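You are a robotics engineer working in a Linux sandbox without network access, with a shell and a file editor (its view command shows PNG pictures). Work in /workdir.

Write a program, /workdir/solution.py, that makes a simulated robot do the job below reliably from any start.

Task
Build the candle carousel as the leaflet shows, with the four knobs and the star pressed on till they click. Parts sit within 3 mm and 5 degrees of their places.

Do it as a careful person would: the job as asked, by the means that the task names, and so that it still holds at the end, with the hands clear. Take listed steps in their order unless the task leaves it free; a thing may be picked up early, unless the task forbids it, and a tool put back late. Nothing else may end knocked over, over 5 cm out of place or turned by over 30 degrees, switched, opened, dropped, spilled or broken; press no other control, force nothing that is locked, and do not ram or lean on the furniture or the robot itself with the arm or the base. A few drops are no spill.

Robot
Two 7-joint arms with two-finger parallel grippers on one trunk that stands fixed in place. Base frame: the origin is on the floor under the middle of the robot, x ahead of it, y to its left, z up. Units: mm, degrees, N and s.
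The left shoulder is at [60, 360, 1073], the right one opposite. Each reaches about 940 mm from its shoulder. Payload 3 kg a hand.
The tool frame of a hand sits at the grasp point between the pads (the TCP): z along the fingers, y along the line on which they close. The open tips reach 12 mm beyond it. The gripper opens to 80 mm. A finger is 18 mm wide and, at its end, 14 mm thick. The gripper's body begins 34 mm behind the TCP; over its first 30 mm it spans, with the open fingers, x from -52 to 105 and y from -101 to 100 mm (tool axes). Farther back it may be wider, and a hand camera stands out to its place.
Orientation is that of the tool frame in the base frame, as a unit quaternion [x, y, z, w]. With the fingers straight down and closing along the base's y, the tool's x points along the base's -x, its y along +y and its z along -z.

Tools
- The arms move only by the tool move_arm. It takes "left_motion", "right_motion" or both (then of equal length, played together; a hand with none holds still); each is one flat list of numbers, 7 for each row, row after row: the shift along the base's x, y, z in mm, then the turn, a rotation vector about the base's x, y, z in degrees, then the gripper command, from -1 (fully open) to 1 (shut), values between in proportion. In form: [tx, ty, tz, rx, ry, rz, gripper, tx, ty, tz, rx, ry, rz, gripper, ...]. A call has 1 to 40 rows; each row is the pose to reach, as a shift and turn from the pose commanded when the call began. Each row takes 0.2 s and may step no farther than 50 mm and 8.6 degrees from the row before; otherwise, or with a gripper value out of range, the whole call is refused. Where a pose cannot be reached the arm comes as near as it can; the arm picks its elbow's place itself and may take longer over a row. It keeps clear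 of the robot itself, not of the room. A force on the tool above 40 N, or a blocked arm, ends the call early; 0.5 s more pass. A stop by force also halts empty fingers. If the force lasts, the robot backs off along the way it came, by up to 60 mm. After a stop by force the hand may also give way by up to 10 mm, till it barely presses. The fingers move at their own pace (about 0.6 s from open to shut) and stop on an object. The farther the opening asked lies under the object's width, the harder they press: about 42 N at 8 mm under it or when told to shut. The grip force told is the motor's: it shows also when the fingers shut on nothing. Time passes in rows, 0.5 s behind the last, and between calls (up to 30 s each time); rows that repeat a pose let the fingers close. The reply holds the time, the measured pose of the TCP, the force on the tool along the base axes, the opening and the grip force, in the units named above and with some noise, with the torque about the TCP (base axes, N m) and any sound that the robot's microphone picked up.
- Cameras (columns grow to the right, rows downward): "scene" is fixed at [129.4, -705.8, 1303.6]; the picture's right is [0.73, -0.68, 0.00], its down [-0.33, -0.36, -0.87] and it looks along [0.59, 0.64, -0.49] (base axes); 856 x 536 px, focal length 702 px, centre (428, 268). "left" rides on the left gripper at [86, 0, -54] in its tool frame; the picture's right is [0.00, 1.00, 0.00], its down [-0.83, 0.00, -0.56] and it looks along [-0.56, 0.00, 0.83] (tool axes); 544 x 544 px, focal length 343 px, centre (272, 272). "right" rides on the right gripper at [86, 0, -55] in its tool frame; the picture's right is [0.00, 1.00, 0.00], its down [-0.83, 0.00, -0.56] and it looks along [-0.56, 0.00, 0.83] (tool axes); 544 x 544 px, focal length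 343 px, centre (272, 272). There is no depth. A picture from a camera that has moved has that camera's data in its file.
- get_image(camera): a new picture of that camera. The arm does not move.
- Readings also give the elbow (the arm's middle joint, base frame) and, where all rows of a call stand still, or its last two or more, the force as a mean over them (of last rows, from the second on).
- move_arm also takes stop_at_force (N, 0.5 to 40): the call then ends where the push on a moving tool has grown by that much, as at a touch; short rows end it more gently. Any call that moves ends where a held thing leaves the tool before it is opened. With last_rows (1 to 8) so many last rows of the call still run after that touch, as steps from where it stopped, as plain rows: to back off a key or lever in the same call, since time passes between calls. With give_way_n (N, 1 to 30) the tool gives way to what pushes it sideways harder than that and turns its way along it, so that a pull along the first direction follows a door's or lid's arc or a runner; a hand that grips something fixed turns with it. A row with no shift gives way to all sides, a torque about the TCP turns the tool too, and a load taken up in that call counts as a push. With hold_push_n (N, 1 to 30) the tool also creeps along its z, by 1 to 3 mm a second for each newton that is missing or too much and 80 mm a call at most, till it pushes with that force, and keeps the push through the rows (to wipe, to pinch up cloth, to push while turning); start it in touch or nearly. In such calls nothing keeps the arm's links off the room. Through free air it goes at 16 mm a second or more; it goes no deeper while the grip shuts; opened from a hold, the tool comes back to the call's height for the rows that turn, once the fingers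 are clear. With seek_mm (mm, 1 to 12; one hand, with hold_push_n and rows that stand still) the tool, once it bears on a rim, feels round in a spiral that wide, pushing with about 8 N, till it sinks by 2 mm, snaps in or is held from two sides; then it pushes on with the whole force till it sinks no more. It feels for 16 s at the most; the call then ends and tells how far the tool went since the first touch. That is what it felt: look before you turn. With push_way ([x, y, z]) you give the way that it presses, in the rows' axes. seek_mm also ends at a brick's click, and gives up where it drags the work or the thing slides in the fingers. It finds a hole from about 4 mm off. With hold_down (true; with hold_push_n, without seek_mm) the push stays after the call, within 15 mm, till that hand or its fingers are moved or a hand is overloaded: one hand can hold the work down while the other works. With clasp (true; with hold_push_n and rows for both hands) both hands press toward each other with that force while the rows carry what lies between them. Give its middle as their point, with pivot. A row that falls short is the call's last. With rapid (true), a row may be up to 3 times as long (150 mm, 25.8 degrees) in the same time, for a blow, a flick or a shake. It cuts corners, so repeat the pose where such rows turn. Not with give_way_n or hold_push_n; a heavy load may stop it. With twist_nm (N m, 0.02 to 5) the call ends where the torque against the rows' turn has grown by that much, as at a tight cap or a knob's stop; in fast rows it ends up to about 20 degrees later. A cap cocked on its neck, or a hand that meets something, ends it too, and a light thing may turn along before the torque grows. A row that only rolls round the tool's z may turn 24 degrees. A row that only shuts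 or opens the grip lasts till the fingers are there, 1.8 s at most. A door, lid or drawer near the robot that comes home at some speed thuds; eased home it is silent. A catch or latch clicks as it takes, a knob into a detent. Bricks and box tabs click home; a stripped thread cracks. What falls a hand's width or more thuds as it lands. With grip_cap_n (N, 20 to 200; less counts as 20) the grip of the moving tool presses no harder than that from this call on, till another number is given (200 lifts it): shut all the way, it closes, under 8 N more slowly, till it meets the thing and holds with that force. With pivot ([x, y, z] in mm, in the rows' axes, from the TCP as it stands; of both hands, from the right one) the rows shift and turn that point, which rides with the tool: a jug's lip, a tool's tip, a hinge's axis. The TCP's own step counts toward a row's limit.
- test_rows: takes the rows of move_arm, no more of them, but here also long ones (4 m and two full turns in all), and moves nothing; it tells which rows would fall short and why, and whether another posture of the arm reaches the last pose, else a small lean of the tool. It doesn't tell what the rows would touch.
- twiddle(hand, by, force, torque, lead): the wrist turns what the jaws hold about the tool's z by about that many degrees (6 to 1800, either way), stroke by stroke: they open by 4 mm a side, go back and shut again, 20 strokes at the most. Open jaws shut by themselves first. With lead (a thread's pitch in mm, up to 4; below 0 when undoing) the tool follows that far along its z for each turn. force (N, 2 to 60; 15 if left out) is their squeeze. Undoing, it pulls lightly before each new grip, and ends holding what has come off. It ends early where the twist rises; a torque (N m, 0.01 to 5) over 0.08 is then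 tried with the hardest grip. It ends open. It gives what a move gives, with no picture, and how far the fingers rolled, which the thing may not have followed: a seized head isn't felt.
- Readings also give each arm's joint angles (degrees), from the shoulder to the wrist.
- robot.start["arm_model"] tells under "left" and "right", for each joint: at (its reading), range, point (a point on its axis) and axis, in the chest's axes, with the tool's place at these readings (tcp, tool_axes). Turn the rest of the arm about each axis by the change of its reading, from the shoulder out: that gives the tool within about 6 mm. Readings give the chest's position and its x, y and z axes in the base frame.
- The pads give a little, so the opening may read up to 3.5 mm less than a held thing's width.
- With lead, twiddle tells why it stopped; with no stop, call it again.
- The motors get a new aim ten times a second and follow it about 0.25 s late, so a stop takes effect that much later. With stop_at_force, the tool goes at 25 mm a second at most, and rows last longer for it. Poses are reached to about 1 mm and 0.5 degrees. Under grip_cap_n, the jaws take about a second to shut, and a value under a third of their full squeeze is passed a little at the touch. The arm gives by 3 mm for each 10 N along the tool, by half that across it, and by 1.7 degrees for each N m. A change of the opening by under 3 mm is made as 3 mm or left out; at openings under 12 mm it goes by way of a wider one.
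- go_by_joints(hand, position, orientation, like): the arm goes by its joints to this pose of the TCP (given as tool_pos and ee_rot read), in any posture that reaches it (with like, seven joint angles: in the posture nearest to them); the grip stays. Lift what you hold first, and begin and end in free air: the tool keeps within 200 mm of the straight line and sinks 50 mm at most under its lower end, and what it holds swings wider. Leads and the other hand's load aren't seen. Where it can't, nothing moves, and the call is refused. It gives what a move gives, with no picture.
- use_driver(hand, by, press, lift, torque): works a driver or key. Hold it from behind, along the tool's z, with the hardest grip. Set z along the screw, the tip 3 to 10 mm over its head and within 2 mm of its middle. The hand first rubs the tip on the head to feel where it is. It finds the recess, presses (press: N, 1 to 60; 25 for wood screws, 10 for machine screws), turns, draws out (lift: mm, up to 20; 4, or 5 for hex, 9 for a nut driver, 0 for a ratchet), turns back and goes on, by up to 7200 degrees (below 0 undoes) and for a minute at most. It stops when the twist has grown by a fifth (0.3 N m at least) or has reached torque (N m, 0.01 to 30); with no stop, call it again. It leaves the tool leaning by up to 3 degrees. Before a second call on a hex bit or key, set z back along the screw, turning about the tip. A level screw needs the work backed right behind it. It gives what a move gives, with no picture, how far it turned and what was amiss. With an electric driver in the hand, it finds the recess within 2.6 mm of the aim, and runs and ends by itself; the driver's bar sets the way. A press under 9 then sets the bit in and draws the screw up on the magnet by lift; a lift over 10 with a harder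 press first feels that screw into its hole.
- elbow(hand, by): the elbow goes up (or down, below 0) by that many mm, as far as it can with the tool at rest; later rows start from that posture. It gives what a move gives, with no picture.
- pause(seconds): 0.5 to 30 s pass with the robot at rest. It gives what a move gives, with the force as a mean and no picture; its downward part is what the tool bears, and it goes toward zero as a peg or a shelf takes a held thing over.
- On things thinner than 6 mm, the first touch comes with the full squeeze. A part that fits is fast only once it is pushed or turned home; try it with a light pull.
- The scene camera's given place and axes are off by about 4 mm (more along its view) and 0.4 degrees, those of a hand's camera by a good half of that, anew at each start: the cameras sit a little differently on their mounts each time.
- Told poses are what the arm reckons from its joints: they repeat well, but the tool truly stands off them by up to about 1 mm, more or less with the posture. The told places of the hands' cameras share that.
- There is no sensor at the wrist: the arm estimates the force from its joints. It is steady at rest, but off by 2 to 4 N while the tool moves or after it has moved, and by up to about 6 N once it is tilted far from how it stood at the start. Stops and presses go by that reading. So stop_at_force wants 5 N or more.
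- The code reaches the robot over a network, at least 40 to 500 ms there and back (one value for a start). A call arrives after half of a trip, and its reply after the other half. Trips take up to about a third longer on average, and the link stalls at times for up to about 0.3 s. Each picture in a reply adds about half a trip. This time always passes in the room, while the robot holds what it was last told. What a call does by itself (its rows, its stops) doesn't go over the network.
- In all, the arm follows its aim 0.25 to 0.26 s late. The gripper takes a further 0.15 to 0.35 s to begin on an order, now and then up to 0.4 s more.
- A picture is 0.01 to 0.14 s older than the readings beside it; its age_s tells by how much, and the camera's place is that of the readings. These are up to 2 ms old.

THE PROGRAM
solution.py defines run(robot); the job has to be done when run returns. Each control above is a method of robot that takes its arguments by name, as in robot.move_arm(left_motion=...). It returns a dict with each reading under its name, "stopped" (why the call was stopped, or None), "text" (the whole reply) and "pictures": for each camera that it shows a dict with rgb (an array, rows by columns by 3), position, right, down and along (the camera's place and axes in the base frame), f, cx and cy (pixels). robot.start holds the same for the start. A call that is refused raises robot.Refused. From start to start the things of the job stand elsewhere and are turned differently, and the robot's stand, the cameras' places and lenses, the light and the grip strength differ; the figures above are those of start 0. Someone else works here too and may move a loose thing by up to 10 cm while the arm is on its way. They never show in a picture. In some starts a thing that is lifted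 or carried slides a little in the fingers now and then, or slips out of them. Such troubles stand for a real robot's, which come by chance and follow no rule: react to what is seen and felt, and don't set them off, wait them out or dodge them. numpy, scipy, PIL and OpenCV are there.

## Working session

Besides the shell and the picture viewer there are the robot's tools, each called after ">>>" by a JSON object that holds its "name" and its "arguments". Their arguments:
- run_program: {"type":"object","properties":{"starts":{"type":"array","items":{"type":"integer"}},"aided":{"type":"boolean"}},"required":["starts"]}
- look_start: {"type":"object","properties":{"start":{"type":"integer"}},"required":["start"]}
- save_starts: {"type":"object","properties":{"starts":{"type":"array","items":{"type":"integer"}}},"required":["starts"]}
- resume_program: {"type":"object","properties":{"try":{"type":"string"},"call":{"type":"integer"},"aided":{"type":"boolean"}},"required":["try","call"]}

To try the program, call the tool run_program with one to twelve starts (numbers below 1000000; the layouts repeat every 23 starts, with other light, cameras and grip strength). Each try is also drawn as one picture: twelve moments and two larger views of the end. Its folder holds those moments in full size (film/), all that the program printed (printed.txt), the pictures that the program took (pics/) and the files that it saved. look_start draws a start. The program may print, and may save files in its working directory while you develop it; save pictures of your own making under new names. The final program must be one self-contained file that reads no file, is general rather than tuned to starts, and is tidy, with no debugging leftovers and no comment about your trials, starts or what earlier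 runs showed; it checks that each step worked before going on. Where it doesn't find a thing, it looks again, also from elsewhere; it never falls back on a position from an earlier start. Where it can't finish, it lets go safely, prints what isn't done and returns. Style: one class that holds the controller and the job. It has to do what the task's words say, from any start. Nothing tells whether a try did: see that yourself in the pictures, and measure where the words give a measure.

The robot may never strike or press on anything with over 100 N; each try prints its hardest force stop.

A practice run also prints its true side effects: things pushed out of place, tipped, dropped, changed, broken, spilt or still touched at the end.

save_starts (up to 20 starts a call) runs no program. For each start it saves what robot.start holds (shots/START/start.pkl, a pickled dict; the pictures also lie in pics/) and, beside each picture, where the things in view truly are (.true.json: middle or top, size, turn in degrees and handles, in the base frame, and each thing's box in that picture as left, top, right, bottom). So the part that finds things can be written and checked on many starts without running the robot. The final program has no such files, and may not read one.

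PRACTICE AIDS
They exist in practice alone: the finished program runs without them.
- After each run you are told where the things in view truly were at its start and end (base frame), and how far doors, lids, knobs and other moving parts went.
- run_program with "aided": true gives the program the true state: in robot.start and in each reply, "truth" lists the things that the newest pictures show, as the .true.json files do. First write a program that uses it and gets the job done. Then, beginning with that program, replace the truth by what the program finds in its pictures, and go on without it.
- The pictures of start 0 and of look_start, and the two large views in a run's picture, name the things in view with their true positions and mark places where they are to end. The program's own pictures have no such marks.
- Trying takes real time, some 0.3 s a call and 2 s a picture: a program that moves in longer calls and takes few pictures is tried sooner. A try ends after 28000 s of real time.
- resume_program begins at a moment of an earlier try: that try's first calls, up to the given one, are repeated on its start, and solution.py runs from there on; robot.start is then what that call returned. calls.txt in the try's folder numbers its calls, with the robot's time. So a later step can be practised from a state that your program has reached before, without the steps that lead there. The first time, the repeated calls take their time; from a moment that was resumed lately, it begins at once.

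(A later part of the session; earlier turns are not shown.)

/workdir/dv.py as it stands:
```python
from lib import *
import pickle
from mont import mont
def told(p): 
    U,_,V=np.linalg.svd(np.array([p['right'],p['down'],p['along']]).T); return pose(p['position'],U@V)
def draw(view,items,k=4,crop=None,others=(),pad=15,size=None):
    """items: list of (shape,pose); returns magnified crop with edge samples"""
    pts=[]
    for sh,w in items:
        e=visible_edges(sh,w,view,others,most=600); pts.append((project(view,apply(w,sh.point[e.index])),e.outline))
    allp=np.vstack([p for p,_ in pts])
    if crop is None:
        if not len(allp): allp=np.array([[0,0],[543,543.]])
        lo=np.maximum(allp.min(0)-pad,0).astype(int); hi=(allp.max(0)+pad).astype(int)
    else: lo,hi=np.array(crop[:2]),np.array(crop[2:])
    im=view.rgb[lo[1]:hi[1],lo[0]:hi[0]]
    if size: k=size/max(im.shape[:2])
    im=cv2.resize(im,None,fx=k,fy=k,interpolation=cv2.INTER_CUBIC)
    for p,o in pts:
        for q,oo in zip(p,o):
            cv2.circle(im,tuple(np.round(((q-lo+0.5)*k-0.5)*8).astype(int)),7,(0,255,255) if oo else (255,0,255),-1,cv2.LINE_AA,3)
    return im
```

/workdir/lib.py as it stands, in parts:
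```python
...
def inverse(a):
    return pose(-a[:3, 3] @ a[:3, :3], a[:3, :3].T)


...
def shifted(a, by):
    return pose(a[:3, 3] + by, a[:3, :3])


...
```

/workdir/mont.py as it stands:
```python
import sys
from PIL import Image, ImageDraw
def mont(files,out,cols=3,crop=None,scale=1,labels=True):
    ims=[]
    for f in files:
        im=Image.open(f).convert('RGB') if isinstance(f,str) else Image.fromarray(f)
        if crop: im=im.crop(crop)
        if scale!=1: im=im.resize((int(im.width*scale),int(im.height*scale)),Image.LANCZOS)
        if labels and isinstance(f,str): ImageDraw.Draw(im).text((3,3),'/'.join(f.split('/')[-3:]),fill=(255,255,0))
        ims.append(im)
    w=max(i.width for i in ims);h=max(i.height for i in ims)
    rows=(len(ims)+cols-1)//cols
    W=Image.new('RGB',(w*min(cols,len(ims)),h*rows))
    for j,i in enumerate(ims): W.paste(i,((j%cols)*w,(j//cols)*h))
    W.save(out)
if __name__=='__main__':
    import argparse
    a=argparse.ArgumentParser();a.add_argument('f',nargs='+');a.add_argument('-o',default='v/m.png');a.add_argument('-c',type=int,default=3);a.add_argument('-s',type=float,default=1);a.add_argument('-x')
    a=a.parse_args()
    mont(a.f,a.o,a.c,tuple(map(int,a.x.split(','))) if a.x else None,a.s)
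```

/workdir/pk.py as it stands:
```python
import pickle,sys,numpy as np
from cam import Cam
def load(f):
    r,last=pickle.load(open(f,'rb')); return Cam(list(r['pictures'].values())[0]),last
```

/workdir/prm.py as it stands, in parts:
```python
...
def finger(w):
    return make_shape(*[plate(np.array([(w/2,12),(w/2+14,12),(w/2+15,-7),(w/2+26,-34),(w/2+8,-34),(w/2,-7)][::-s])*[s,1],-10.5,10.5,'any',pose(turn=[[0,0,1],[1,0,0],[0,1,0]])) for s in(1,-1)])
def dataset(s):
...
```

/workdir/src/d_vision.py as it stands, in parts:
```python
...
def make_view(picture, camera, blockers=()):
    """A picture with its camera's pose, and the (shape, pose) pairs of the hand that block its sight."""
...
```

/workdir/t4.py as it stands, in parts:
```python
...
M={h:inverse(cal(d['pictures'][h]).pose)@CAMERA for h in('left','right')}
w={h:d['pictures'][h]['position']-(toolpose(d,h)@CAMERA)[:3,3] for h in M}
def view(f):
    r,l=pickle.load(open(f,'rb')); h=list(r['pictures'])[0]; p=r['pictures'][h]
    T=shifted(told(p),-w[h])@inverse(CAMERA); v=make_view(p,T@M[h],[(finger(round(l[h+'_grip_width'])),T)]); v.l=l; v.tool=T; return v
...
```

View /workdir/v/leaf.png

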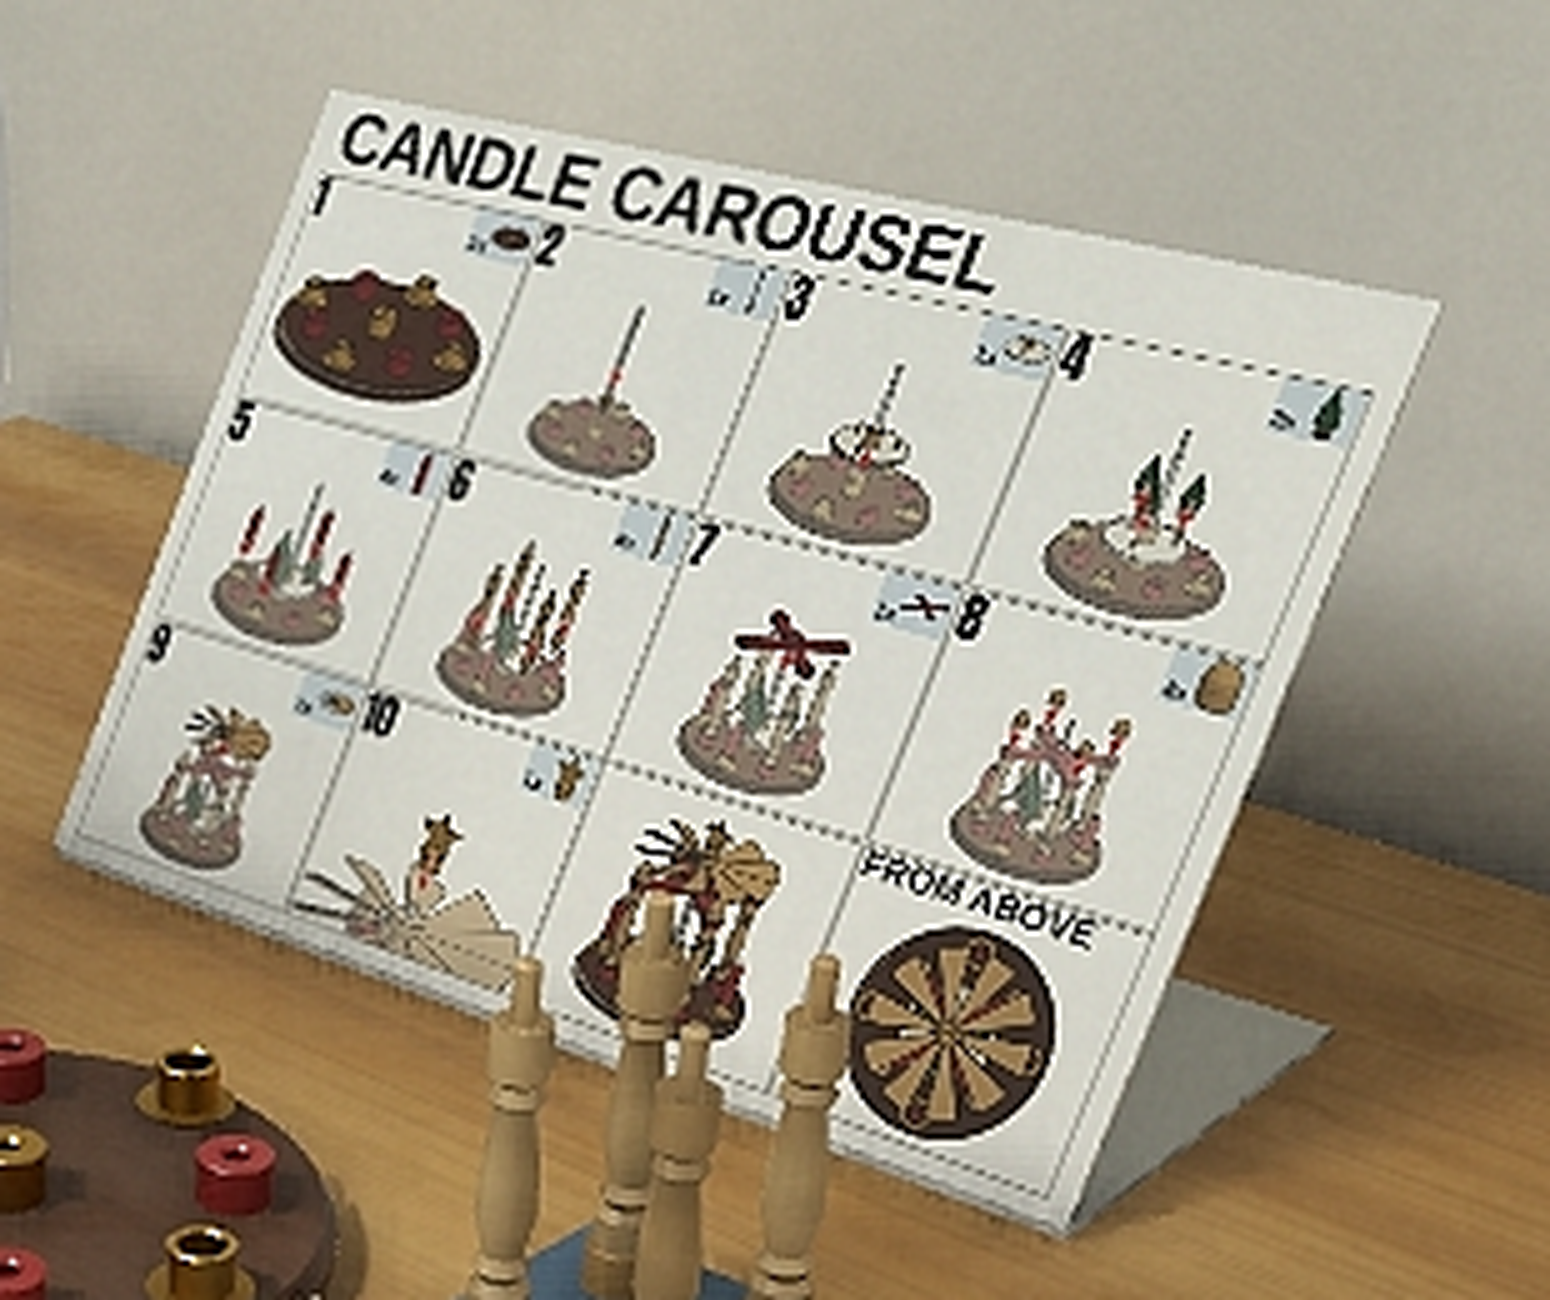

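```bash
cd /workdir && python mont.py runs/003_start0/pics/0{03,06,08,13,18,22}_right.png runs/003_start0/pics/0{26,28,32,36}_left.png -c 4 -s 0.9 -o v/m2.png
```

```text
(no output)
```

View /workdir/v/m2.png

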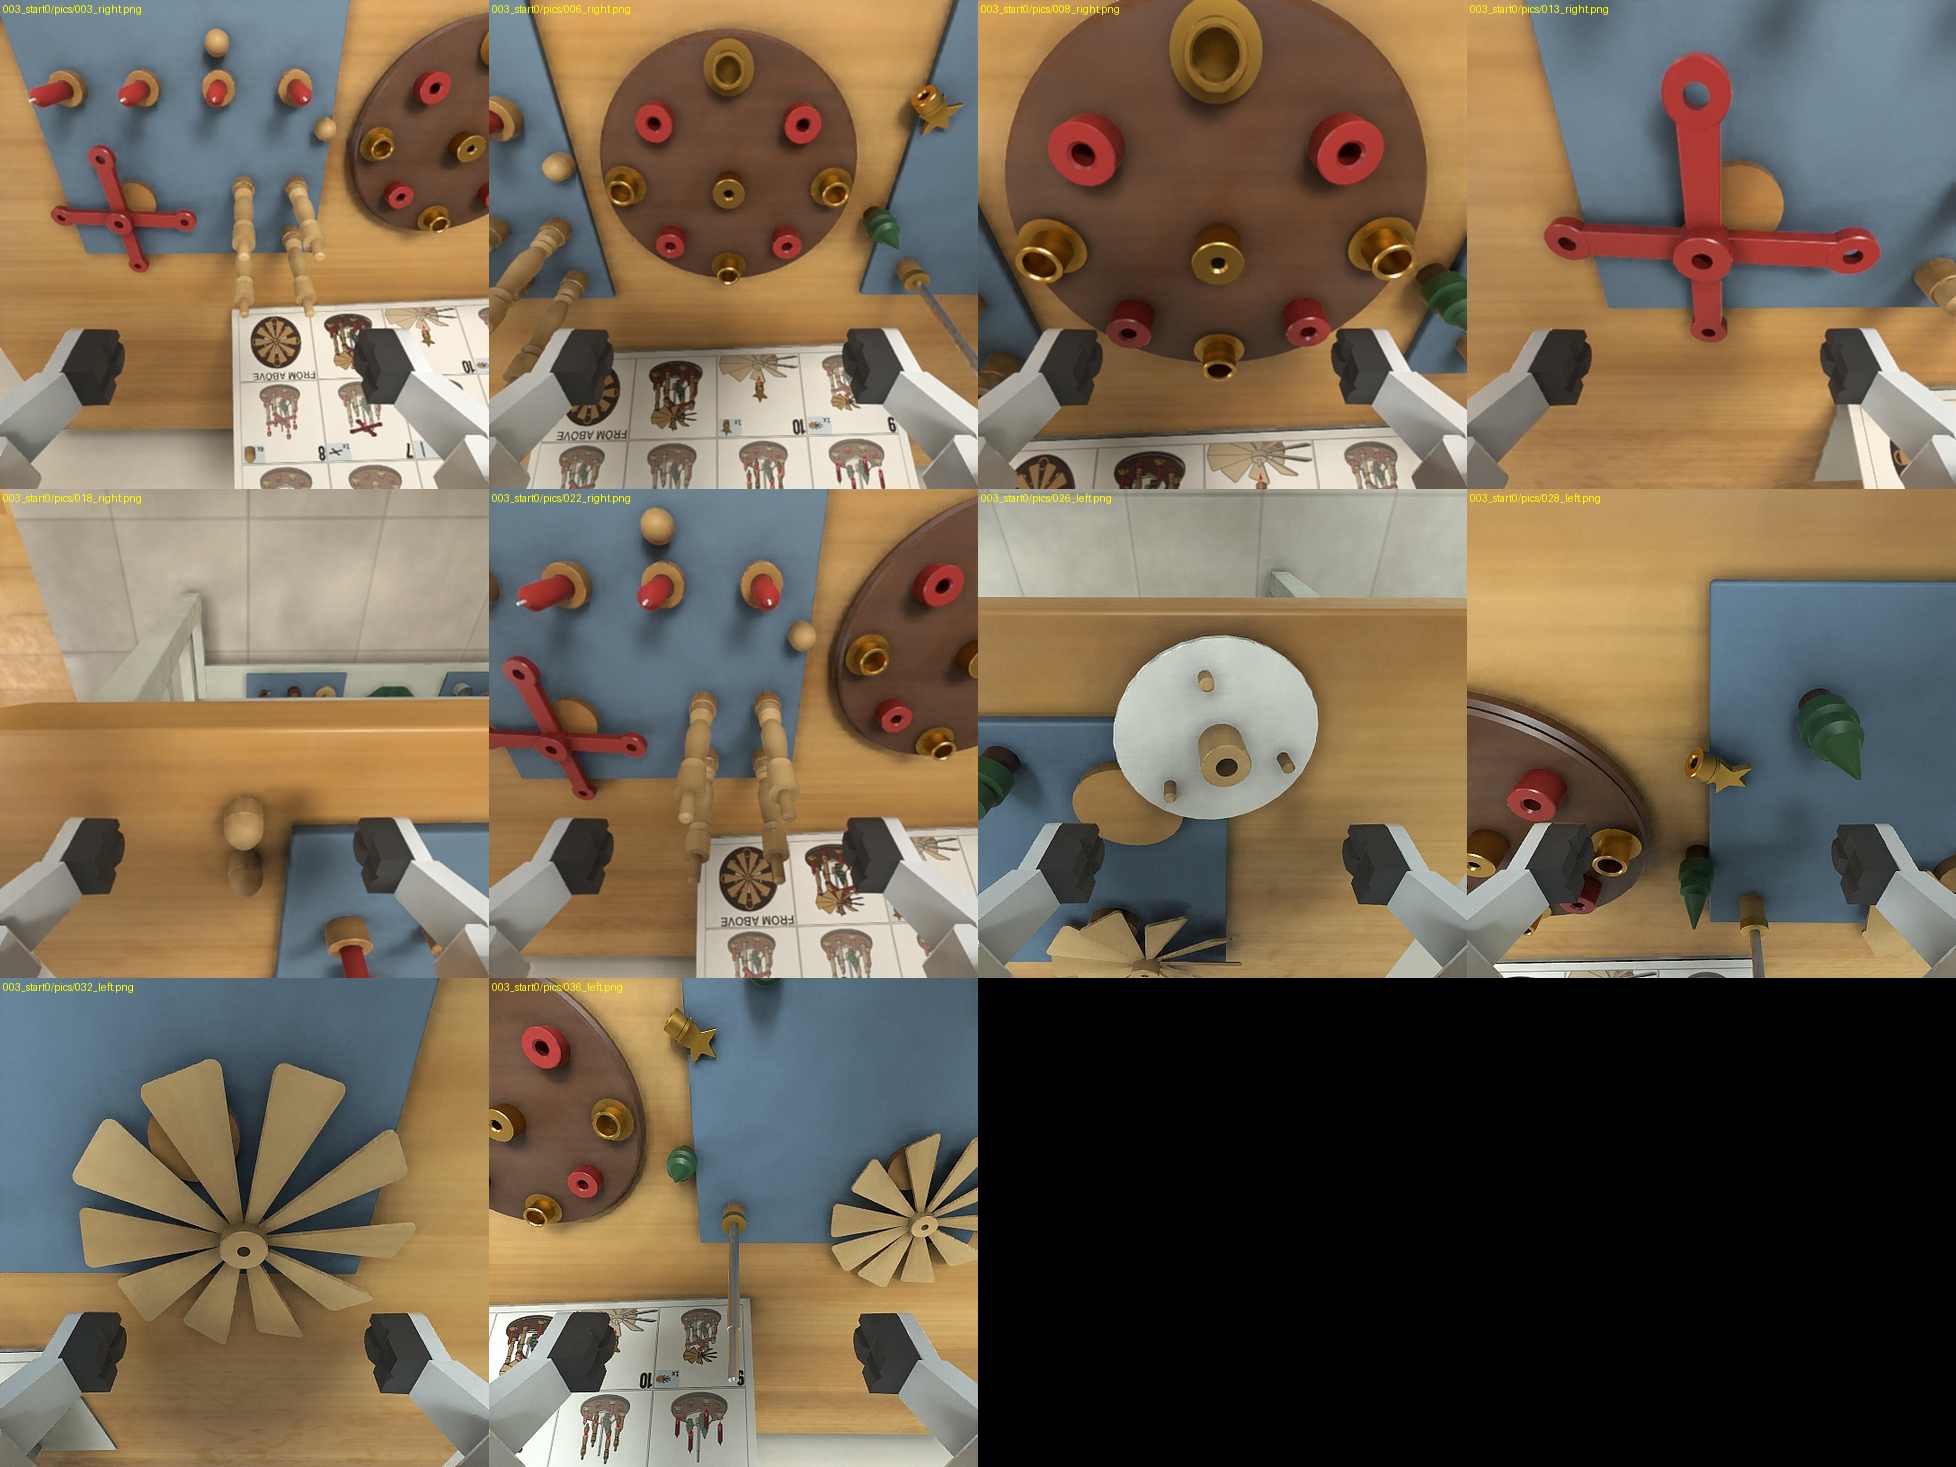

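```bash
cd /workdir && cat > t6.py <<'E'
from prm import *
ims=[]
for s in (1,2,5,8,11,19):
    D=dataset(s); V=[v for v in D.V if v.tag=='survey' and v.h=='right']
    for v in (V[0],V[3]):
        L=np.log(cv2.GaussianBlur(v.rgb.astype(np.float32),(0,0),1.2)+6)
        sat=L[...,0]-L[...,2]
        med=np.median(sat[:300][sat[:300]>np.percentile(sat[:300],60)])
        ims.append(cv2.applyColorMap(np.clip((sat-med)*400+160,0,255).astype(np.uint8),cv2.COLORMAP_TURBO)[:400,:,::-1].copy())
mont(ims,'v/m.png',4,scale=0.9)
E
python t6.py; python - <<'E'
import json,glob
for s in range(23):
    T=json.load(open(glob.glob(f'/workdir/shots/{s}/pics/*scene.true.json')[0]))
    T=T if isinstance(T,list) else T['things']
    g=lambda n:[t for t in T if t['name']==n]
    b=g('carousel base')[0]
    print(s,b['centre'][:2],b['yaw'],*[(n[:6],[int(x) for x in g(n)[0]['centre'][:2]]) for n in('steel spindle','white turntable','fan wheel','red cross brace') if g(n)])
E
```

```text
0 [785.0, -40.0] -90.0 ('steel ', [875, 135]) ('white ', [641, 376]) ('fan wh', [878, 310]) ('red cr', [866, -381])
1 [711.0, -75.0] -90.0 ('steel ', [833, 90]) ('white ', [601, 253]) ('fan wh', [839, 297]) ('red cr', [827, -458])
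2 [713.0, 48.0] -95.0 ('steel ', [825, 235]) ('white ', [583, 438]) ('fan wh', [818, 429]) ('red cr', [905, -305])
3 [754.0, 26.0] -85.0 ('steel ', [825, 223]) ('white ', [590, 437]) ('fan wh', [758, 369]) ('red cr', [863, -360])
4 [788.0, 61.0] -99.0 ('steel ', [882, 249]) ('white ', [631, 464]) ('fan wh', [826, 399]) ('red cr', [910, -319])
5 [712.0, 63.0] -89.0 ('steel ', [822, 233]) ('white ', [652, 488]) ('fan wh', [854, 402]) ('red cr', [867, -298])
6 [789.0, 13.0] -90.0 ('steel ', [829, 177]) ('white ', [642, 368]) ('fan wh', [831, 388]) ('red cr', [797, -337])
7 [741.0, 52.0] -94.0 ('steel ', [862, 217]) ('white ', [651, 448]) ('fan wh', [851, 448]) ('red cr', [921, -327])
8 [691.0, 62.0] -92.0 ('steel ', [810, 261]) ('white ', [581, 426]) ('fan wh', [838, 447]) ('red cr', [811, -281])
9 [735.0, -40.0] -90.0 ('steel ', [830, 122]) ('white ', [592, 325]) ('fan wh', [853, 310]) ('red cr', [890, -408])
10 [712.0, 111.0] -93.0 ('steel ', [826, 299]) ('white ', [630, 480]) ('fan wh', [846, 488]) ('red cr', [868, -268])
11 [748.0, -5.0] -87.0 ('steel ', [826, 192]) ('white ', [606, 377]) ('fan wh', [798, 439]) ('red cr', [870, -372])
12 [737.0, 20.0] -103.0 ('steel ', [817, 203]) ('white ', [593, 384]) ('fan wh', [858, 391]) ('red cr', [835, -361])
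13 [760.0, 7.0] -90.0 ('steel ', [804, 187]) ('white ', [642, 442]) ('fan wh', [859, 345]) ('red cr', [872, -315])
14 [765.0, -49.0] -91.0 ('steel ', [882, 121]) ('white ', [660, 364]) ('fan wh', [842, 290]) ('red cr', [902, -415])
15 [735.0, 110.0] -90.0 ('steel ', [830, 286]) ('white ', [582, 506]) ('fan wh', [828, 523]) ('red cr', [814, -236])
16 [767.0, 30.0] -90.0 ('steel ', [835, 207]) ('white ', [647, 398]) ('fan wh', [849, 362]) ('red cr', [795, -342])
17 [722.0, 4.0] -89.0 ('steel ', [805, 171]) ('white ', [625, 394]) ('fan wh', [834, 353]) ('red cr', [795, -332])
18 [735.0, 60.0] -90.0 ('steel ', [834, 247]) ('white ', [671, 456]) ('fan wh', [855, 428]) ('red cr', [790, -282])
19 [756.0, 134.0] -86.0 ('steel ', [826, 300]) ('white ', [670, 481]) ('fan wh', [851, 508]) ('red cr', [864, -276])
20 [732.0, 104.0] -95.0 ('steel ', [816, 278]) ('white ', [589, 529]) ('fan wh', [820, 449]) ('red cr', [864, -263])
21 [766.0, 9.0] -78.0 ('steel ', [829, 189]) ('white ', [614, 389]) ('fan wh', [822, 389]) ('red cr', [835, -374])
22 [731.0, 118.0] -88.0 ('steel ', [814, 276]) ('white ', [583, 427]) ('fan wh', [788, 525]) ('red cr', [806, -231])
```

View /workdir/v/m.png

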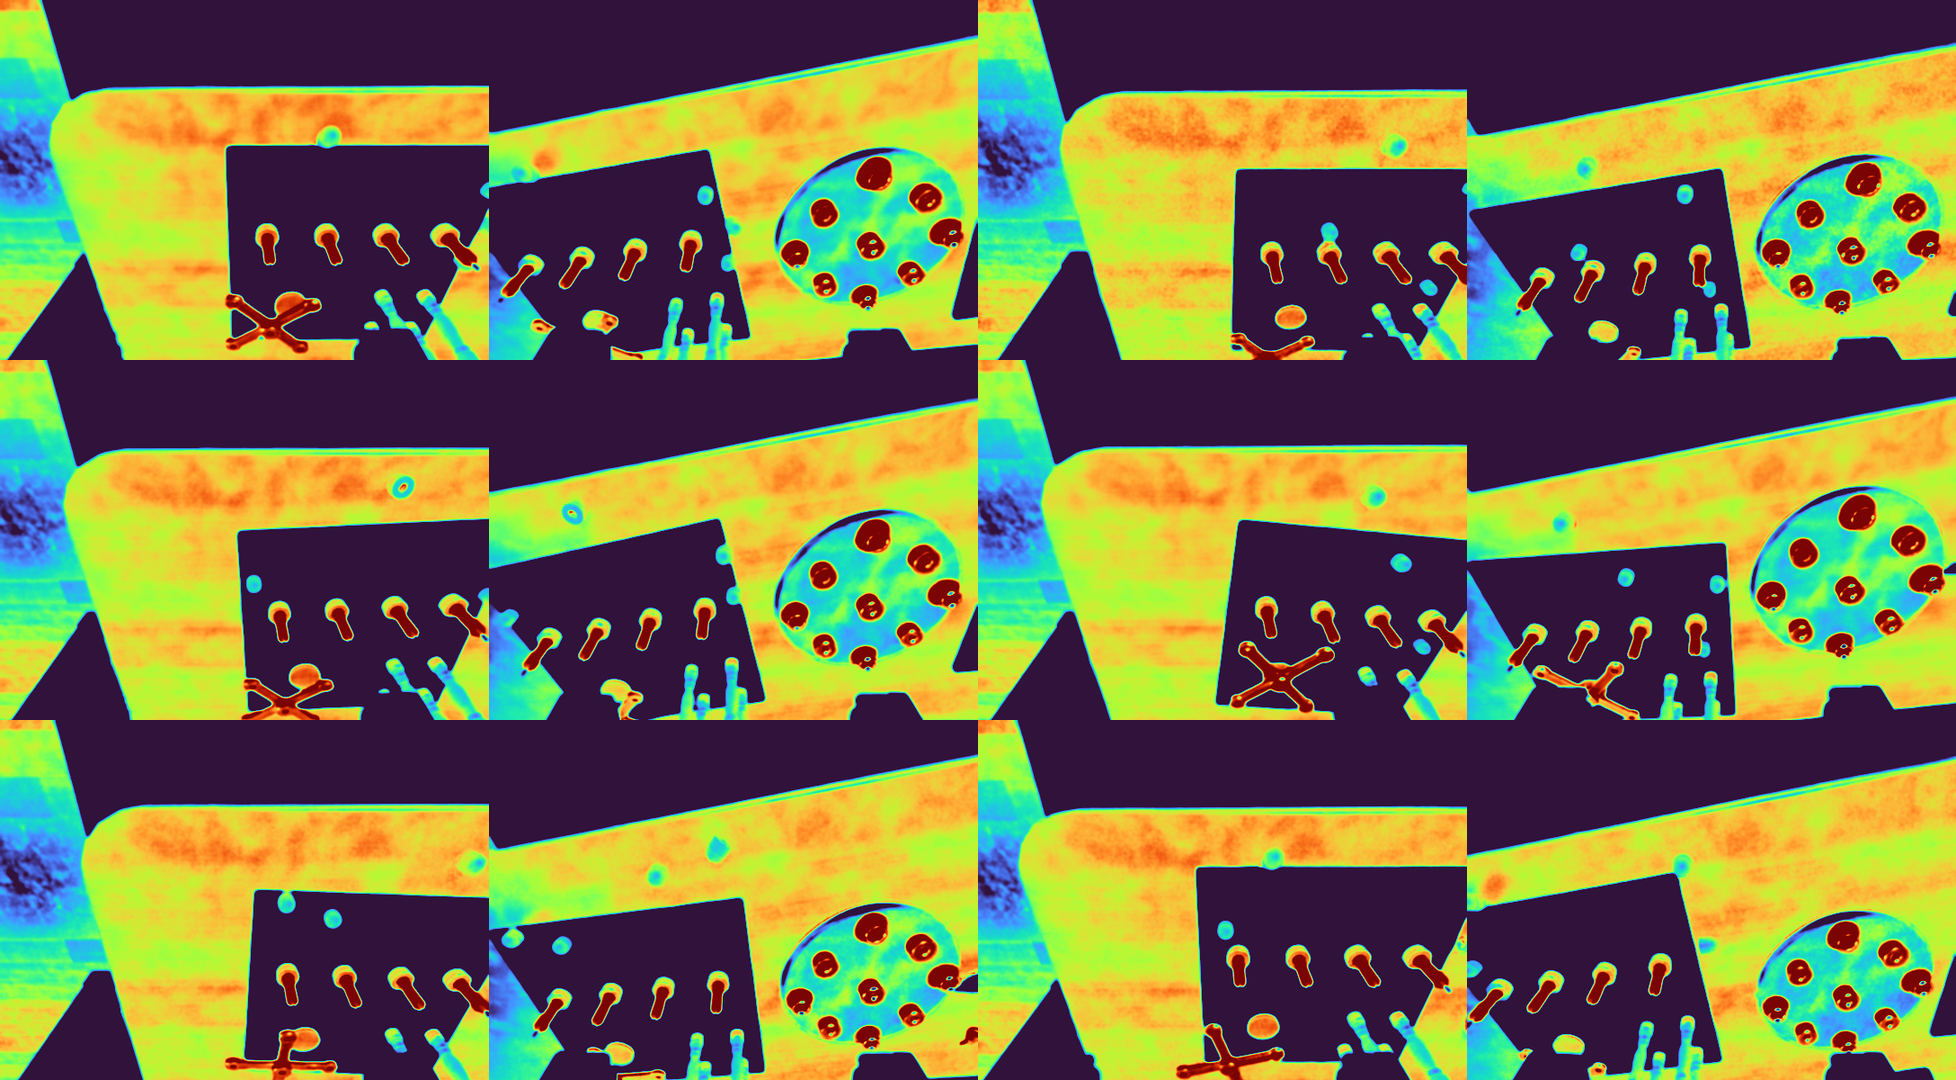

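```bash
cd /workdir && cat > t7.py <<'E'
from prm import *
import prm
from t4 import view, M, w
def v3(n,h):
    import json
    p=json.load(open(f'runs/003_start0/pics/{n}_{h}.json')); p['rgb']=cv2.imread(f'runs/003_start0/pics/{n}_{h}.png')[...,::-1].copy()
    if 'f' not in p: print(p.keys())
    T=shifted(told(p),-w[h])@inverse(CAMERA); v=make_view(p,T@M[h],[(finger(80),T)]); v.tool=T; return v
if __name__=='__main__':
    import json; print(json.load(open('runs/003_start0/pics/013_right.json')))
E
python t7.py; ls runs/005_start0/*.pkl; python - <<'E'
import sys; sys.path.insert(0,'/workdir')
import os; os.chdir('/workdir')
from t4 import *
ims=[]
for n in('turn','fan','star','spindle'):
    for k in('side','under','own'):
        try: v=view(f'runs/005_start0/{n}_{k}.pkl'); ims.append(v.rgb)
        except Exception as e: print(n,k,e)
mont(ims,'v/m.png',4,scale=0.9)
E
```

```text
{'position': [780.4, -378.7, 883.2], 'right': [-0.0031, 1.0, 0.0023], 'down': [0.8276, 0.0013, 0.5613], 'along': [0.5613, 0.0037, -0.8276], 'f': 343.1, 'cx': 272.0, 'cy': 272.0, 'age_s': 0.029}
runs/005_start0/brace_own.pkl
runs/005_start0/brace_side.pkl
runs/005_start0/brace_under.pkl
runs/005_start0/candle_own.pkl
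runs/005_start0/candle_side.pkl
runs/005_start0/candle_under.pkl
runs/005_start0/fan_own.pkl
runs/005_start0/fan_side.pkl
runs/005_start0/fan_under.pkl
runs/005_start0/knob_own.pkl
runs/005_start0/knob_side.pkl
runs/005_start0/knob_under.pkl
runs/005_start0/pillar_own.pkl
runs/005_start0/pillar_side.pkl
runs/005_start0/pillar_under.pkl
runs/005_start0/spindle_own.pkl
runs/005_start0/spindle_side.pkl
runs/005_start0/spindle_under.pkl
runs/005_start0/star_own.pkl
runs/005_start0/star_side.pkl
runs/005_start0/star_under.pkl
runs/005_start0/tree_own.pkl
runs/005_start0/tree_side.pkl
runs/005_start0/tree_under.pkl
runs/005_start0/turn_own.pkl
runs/005_start0/turn_side.pkl
runs/005_start0/turn_under.pkl
```

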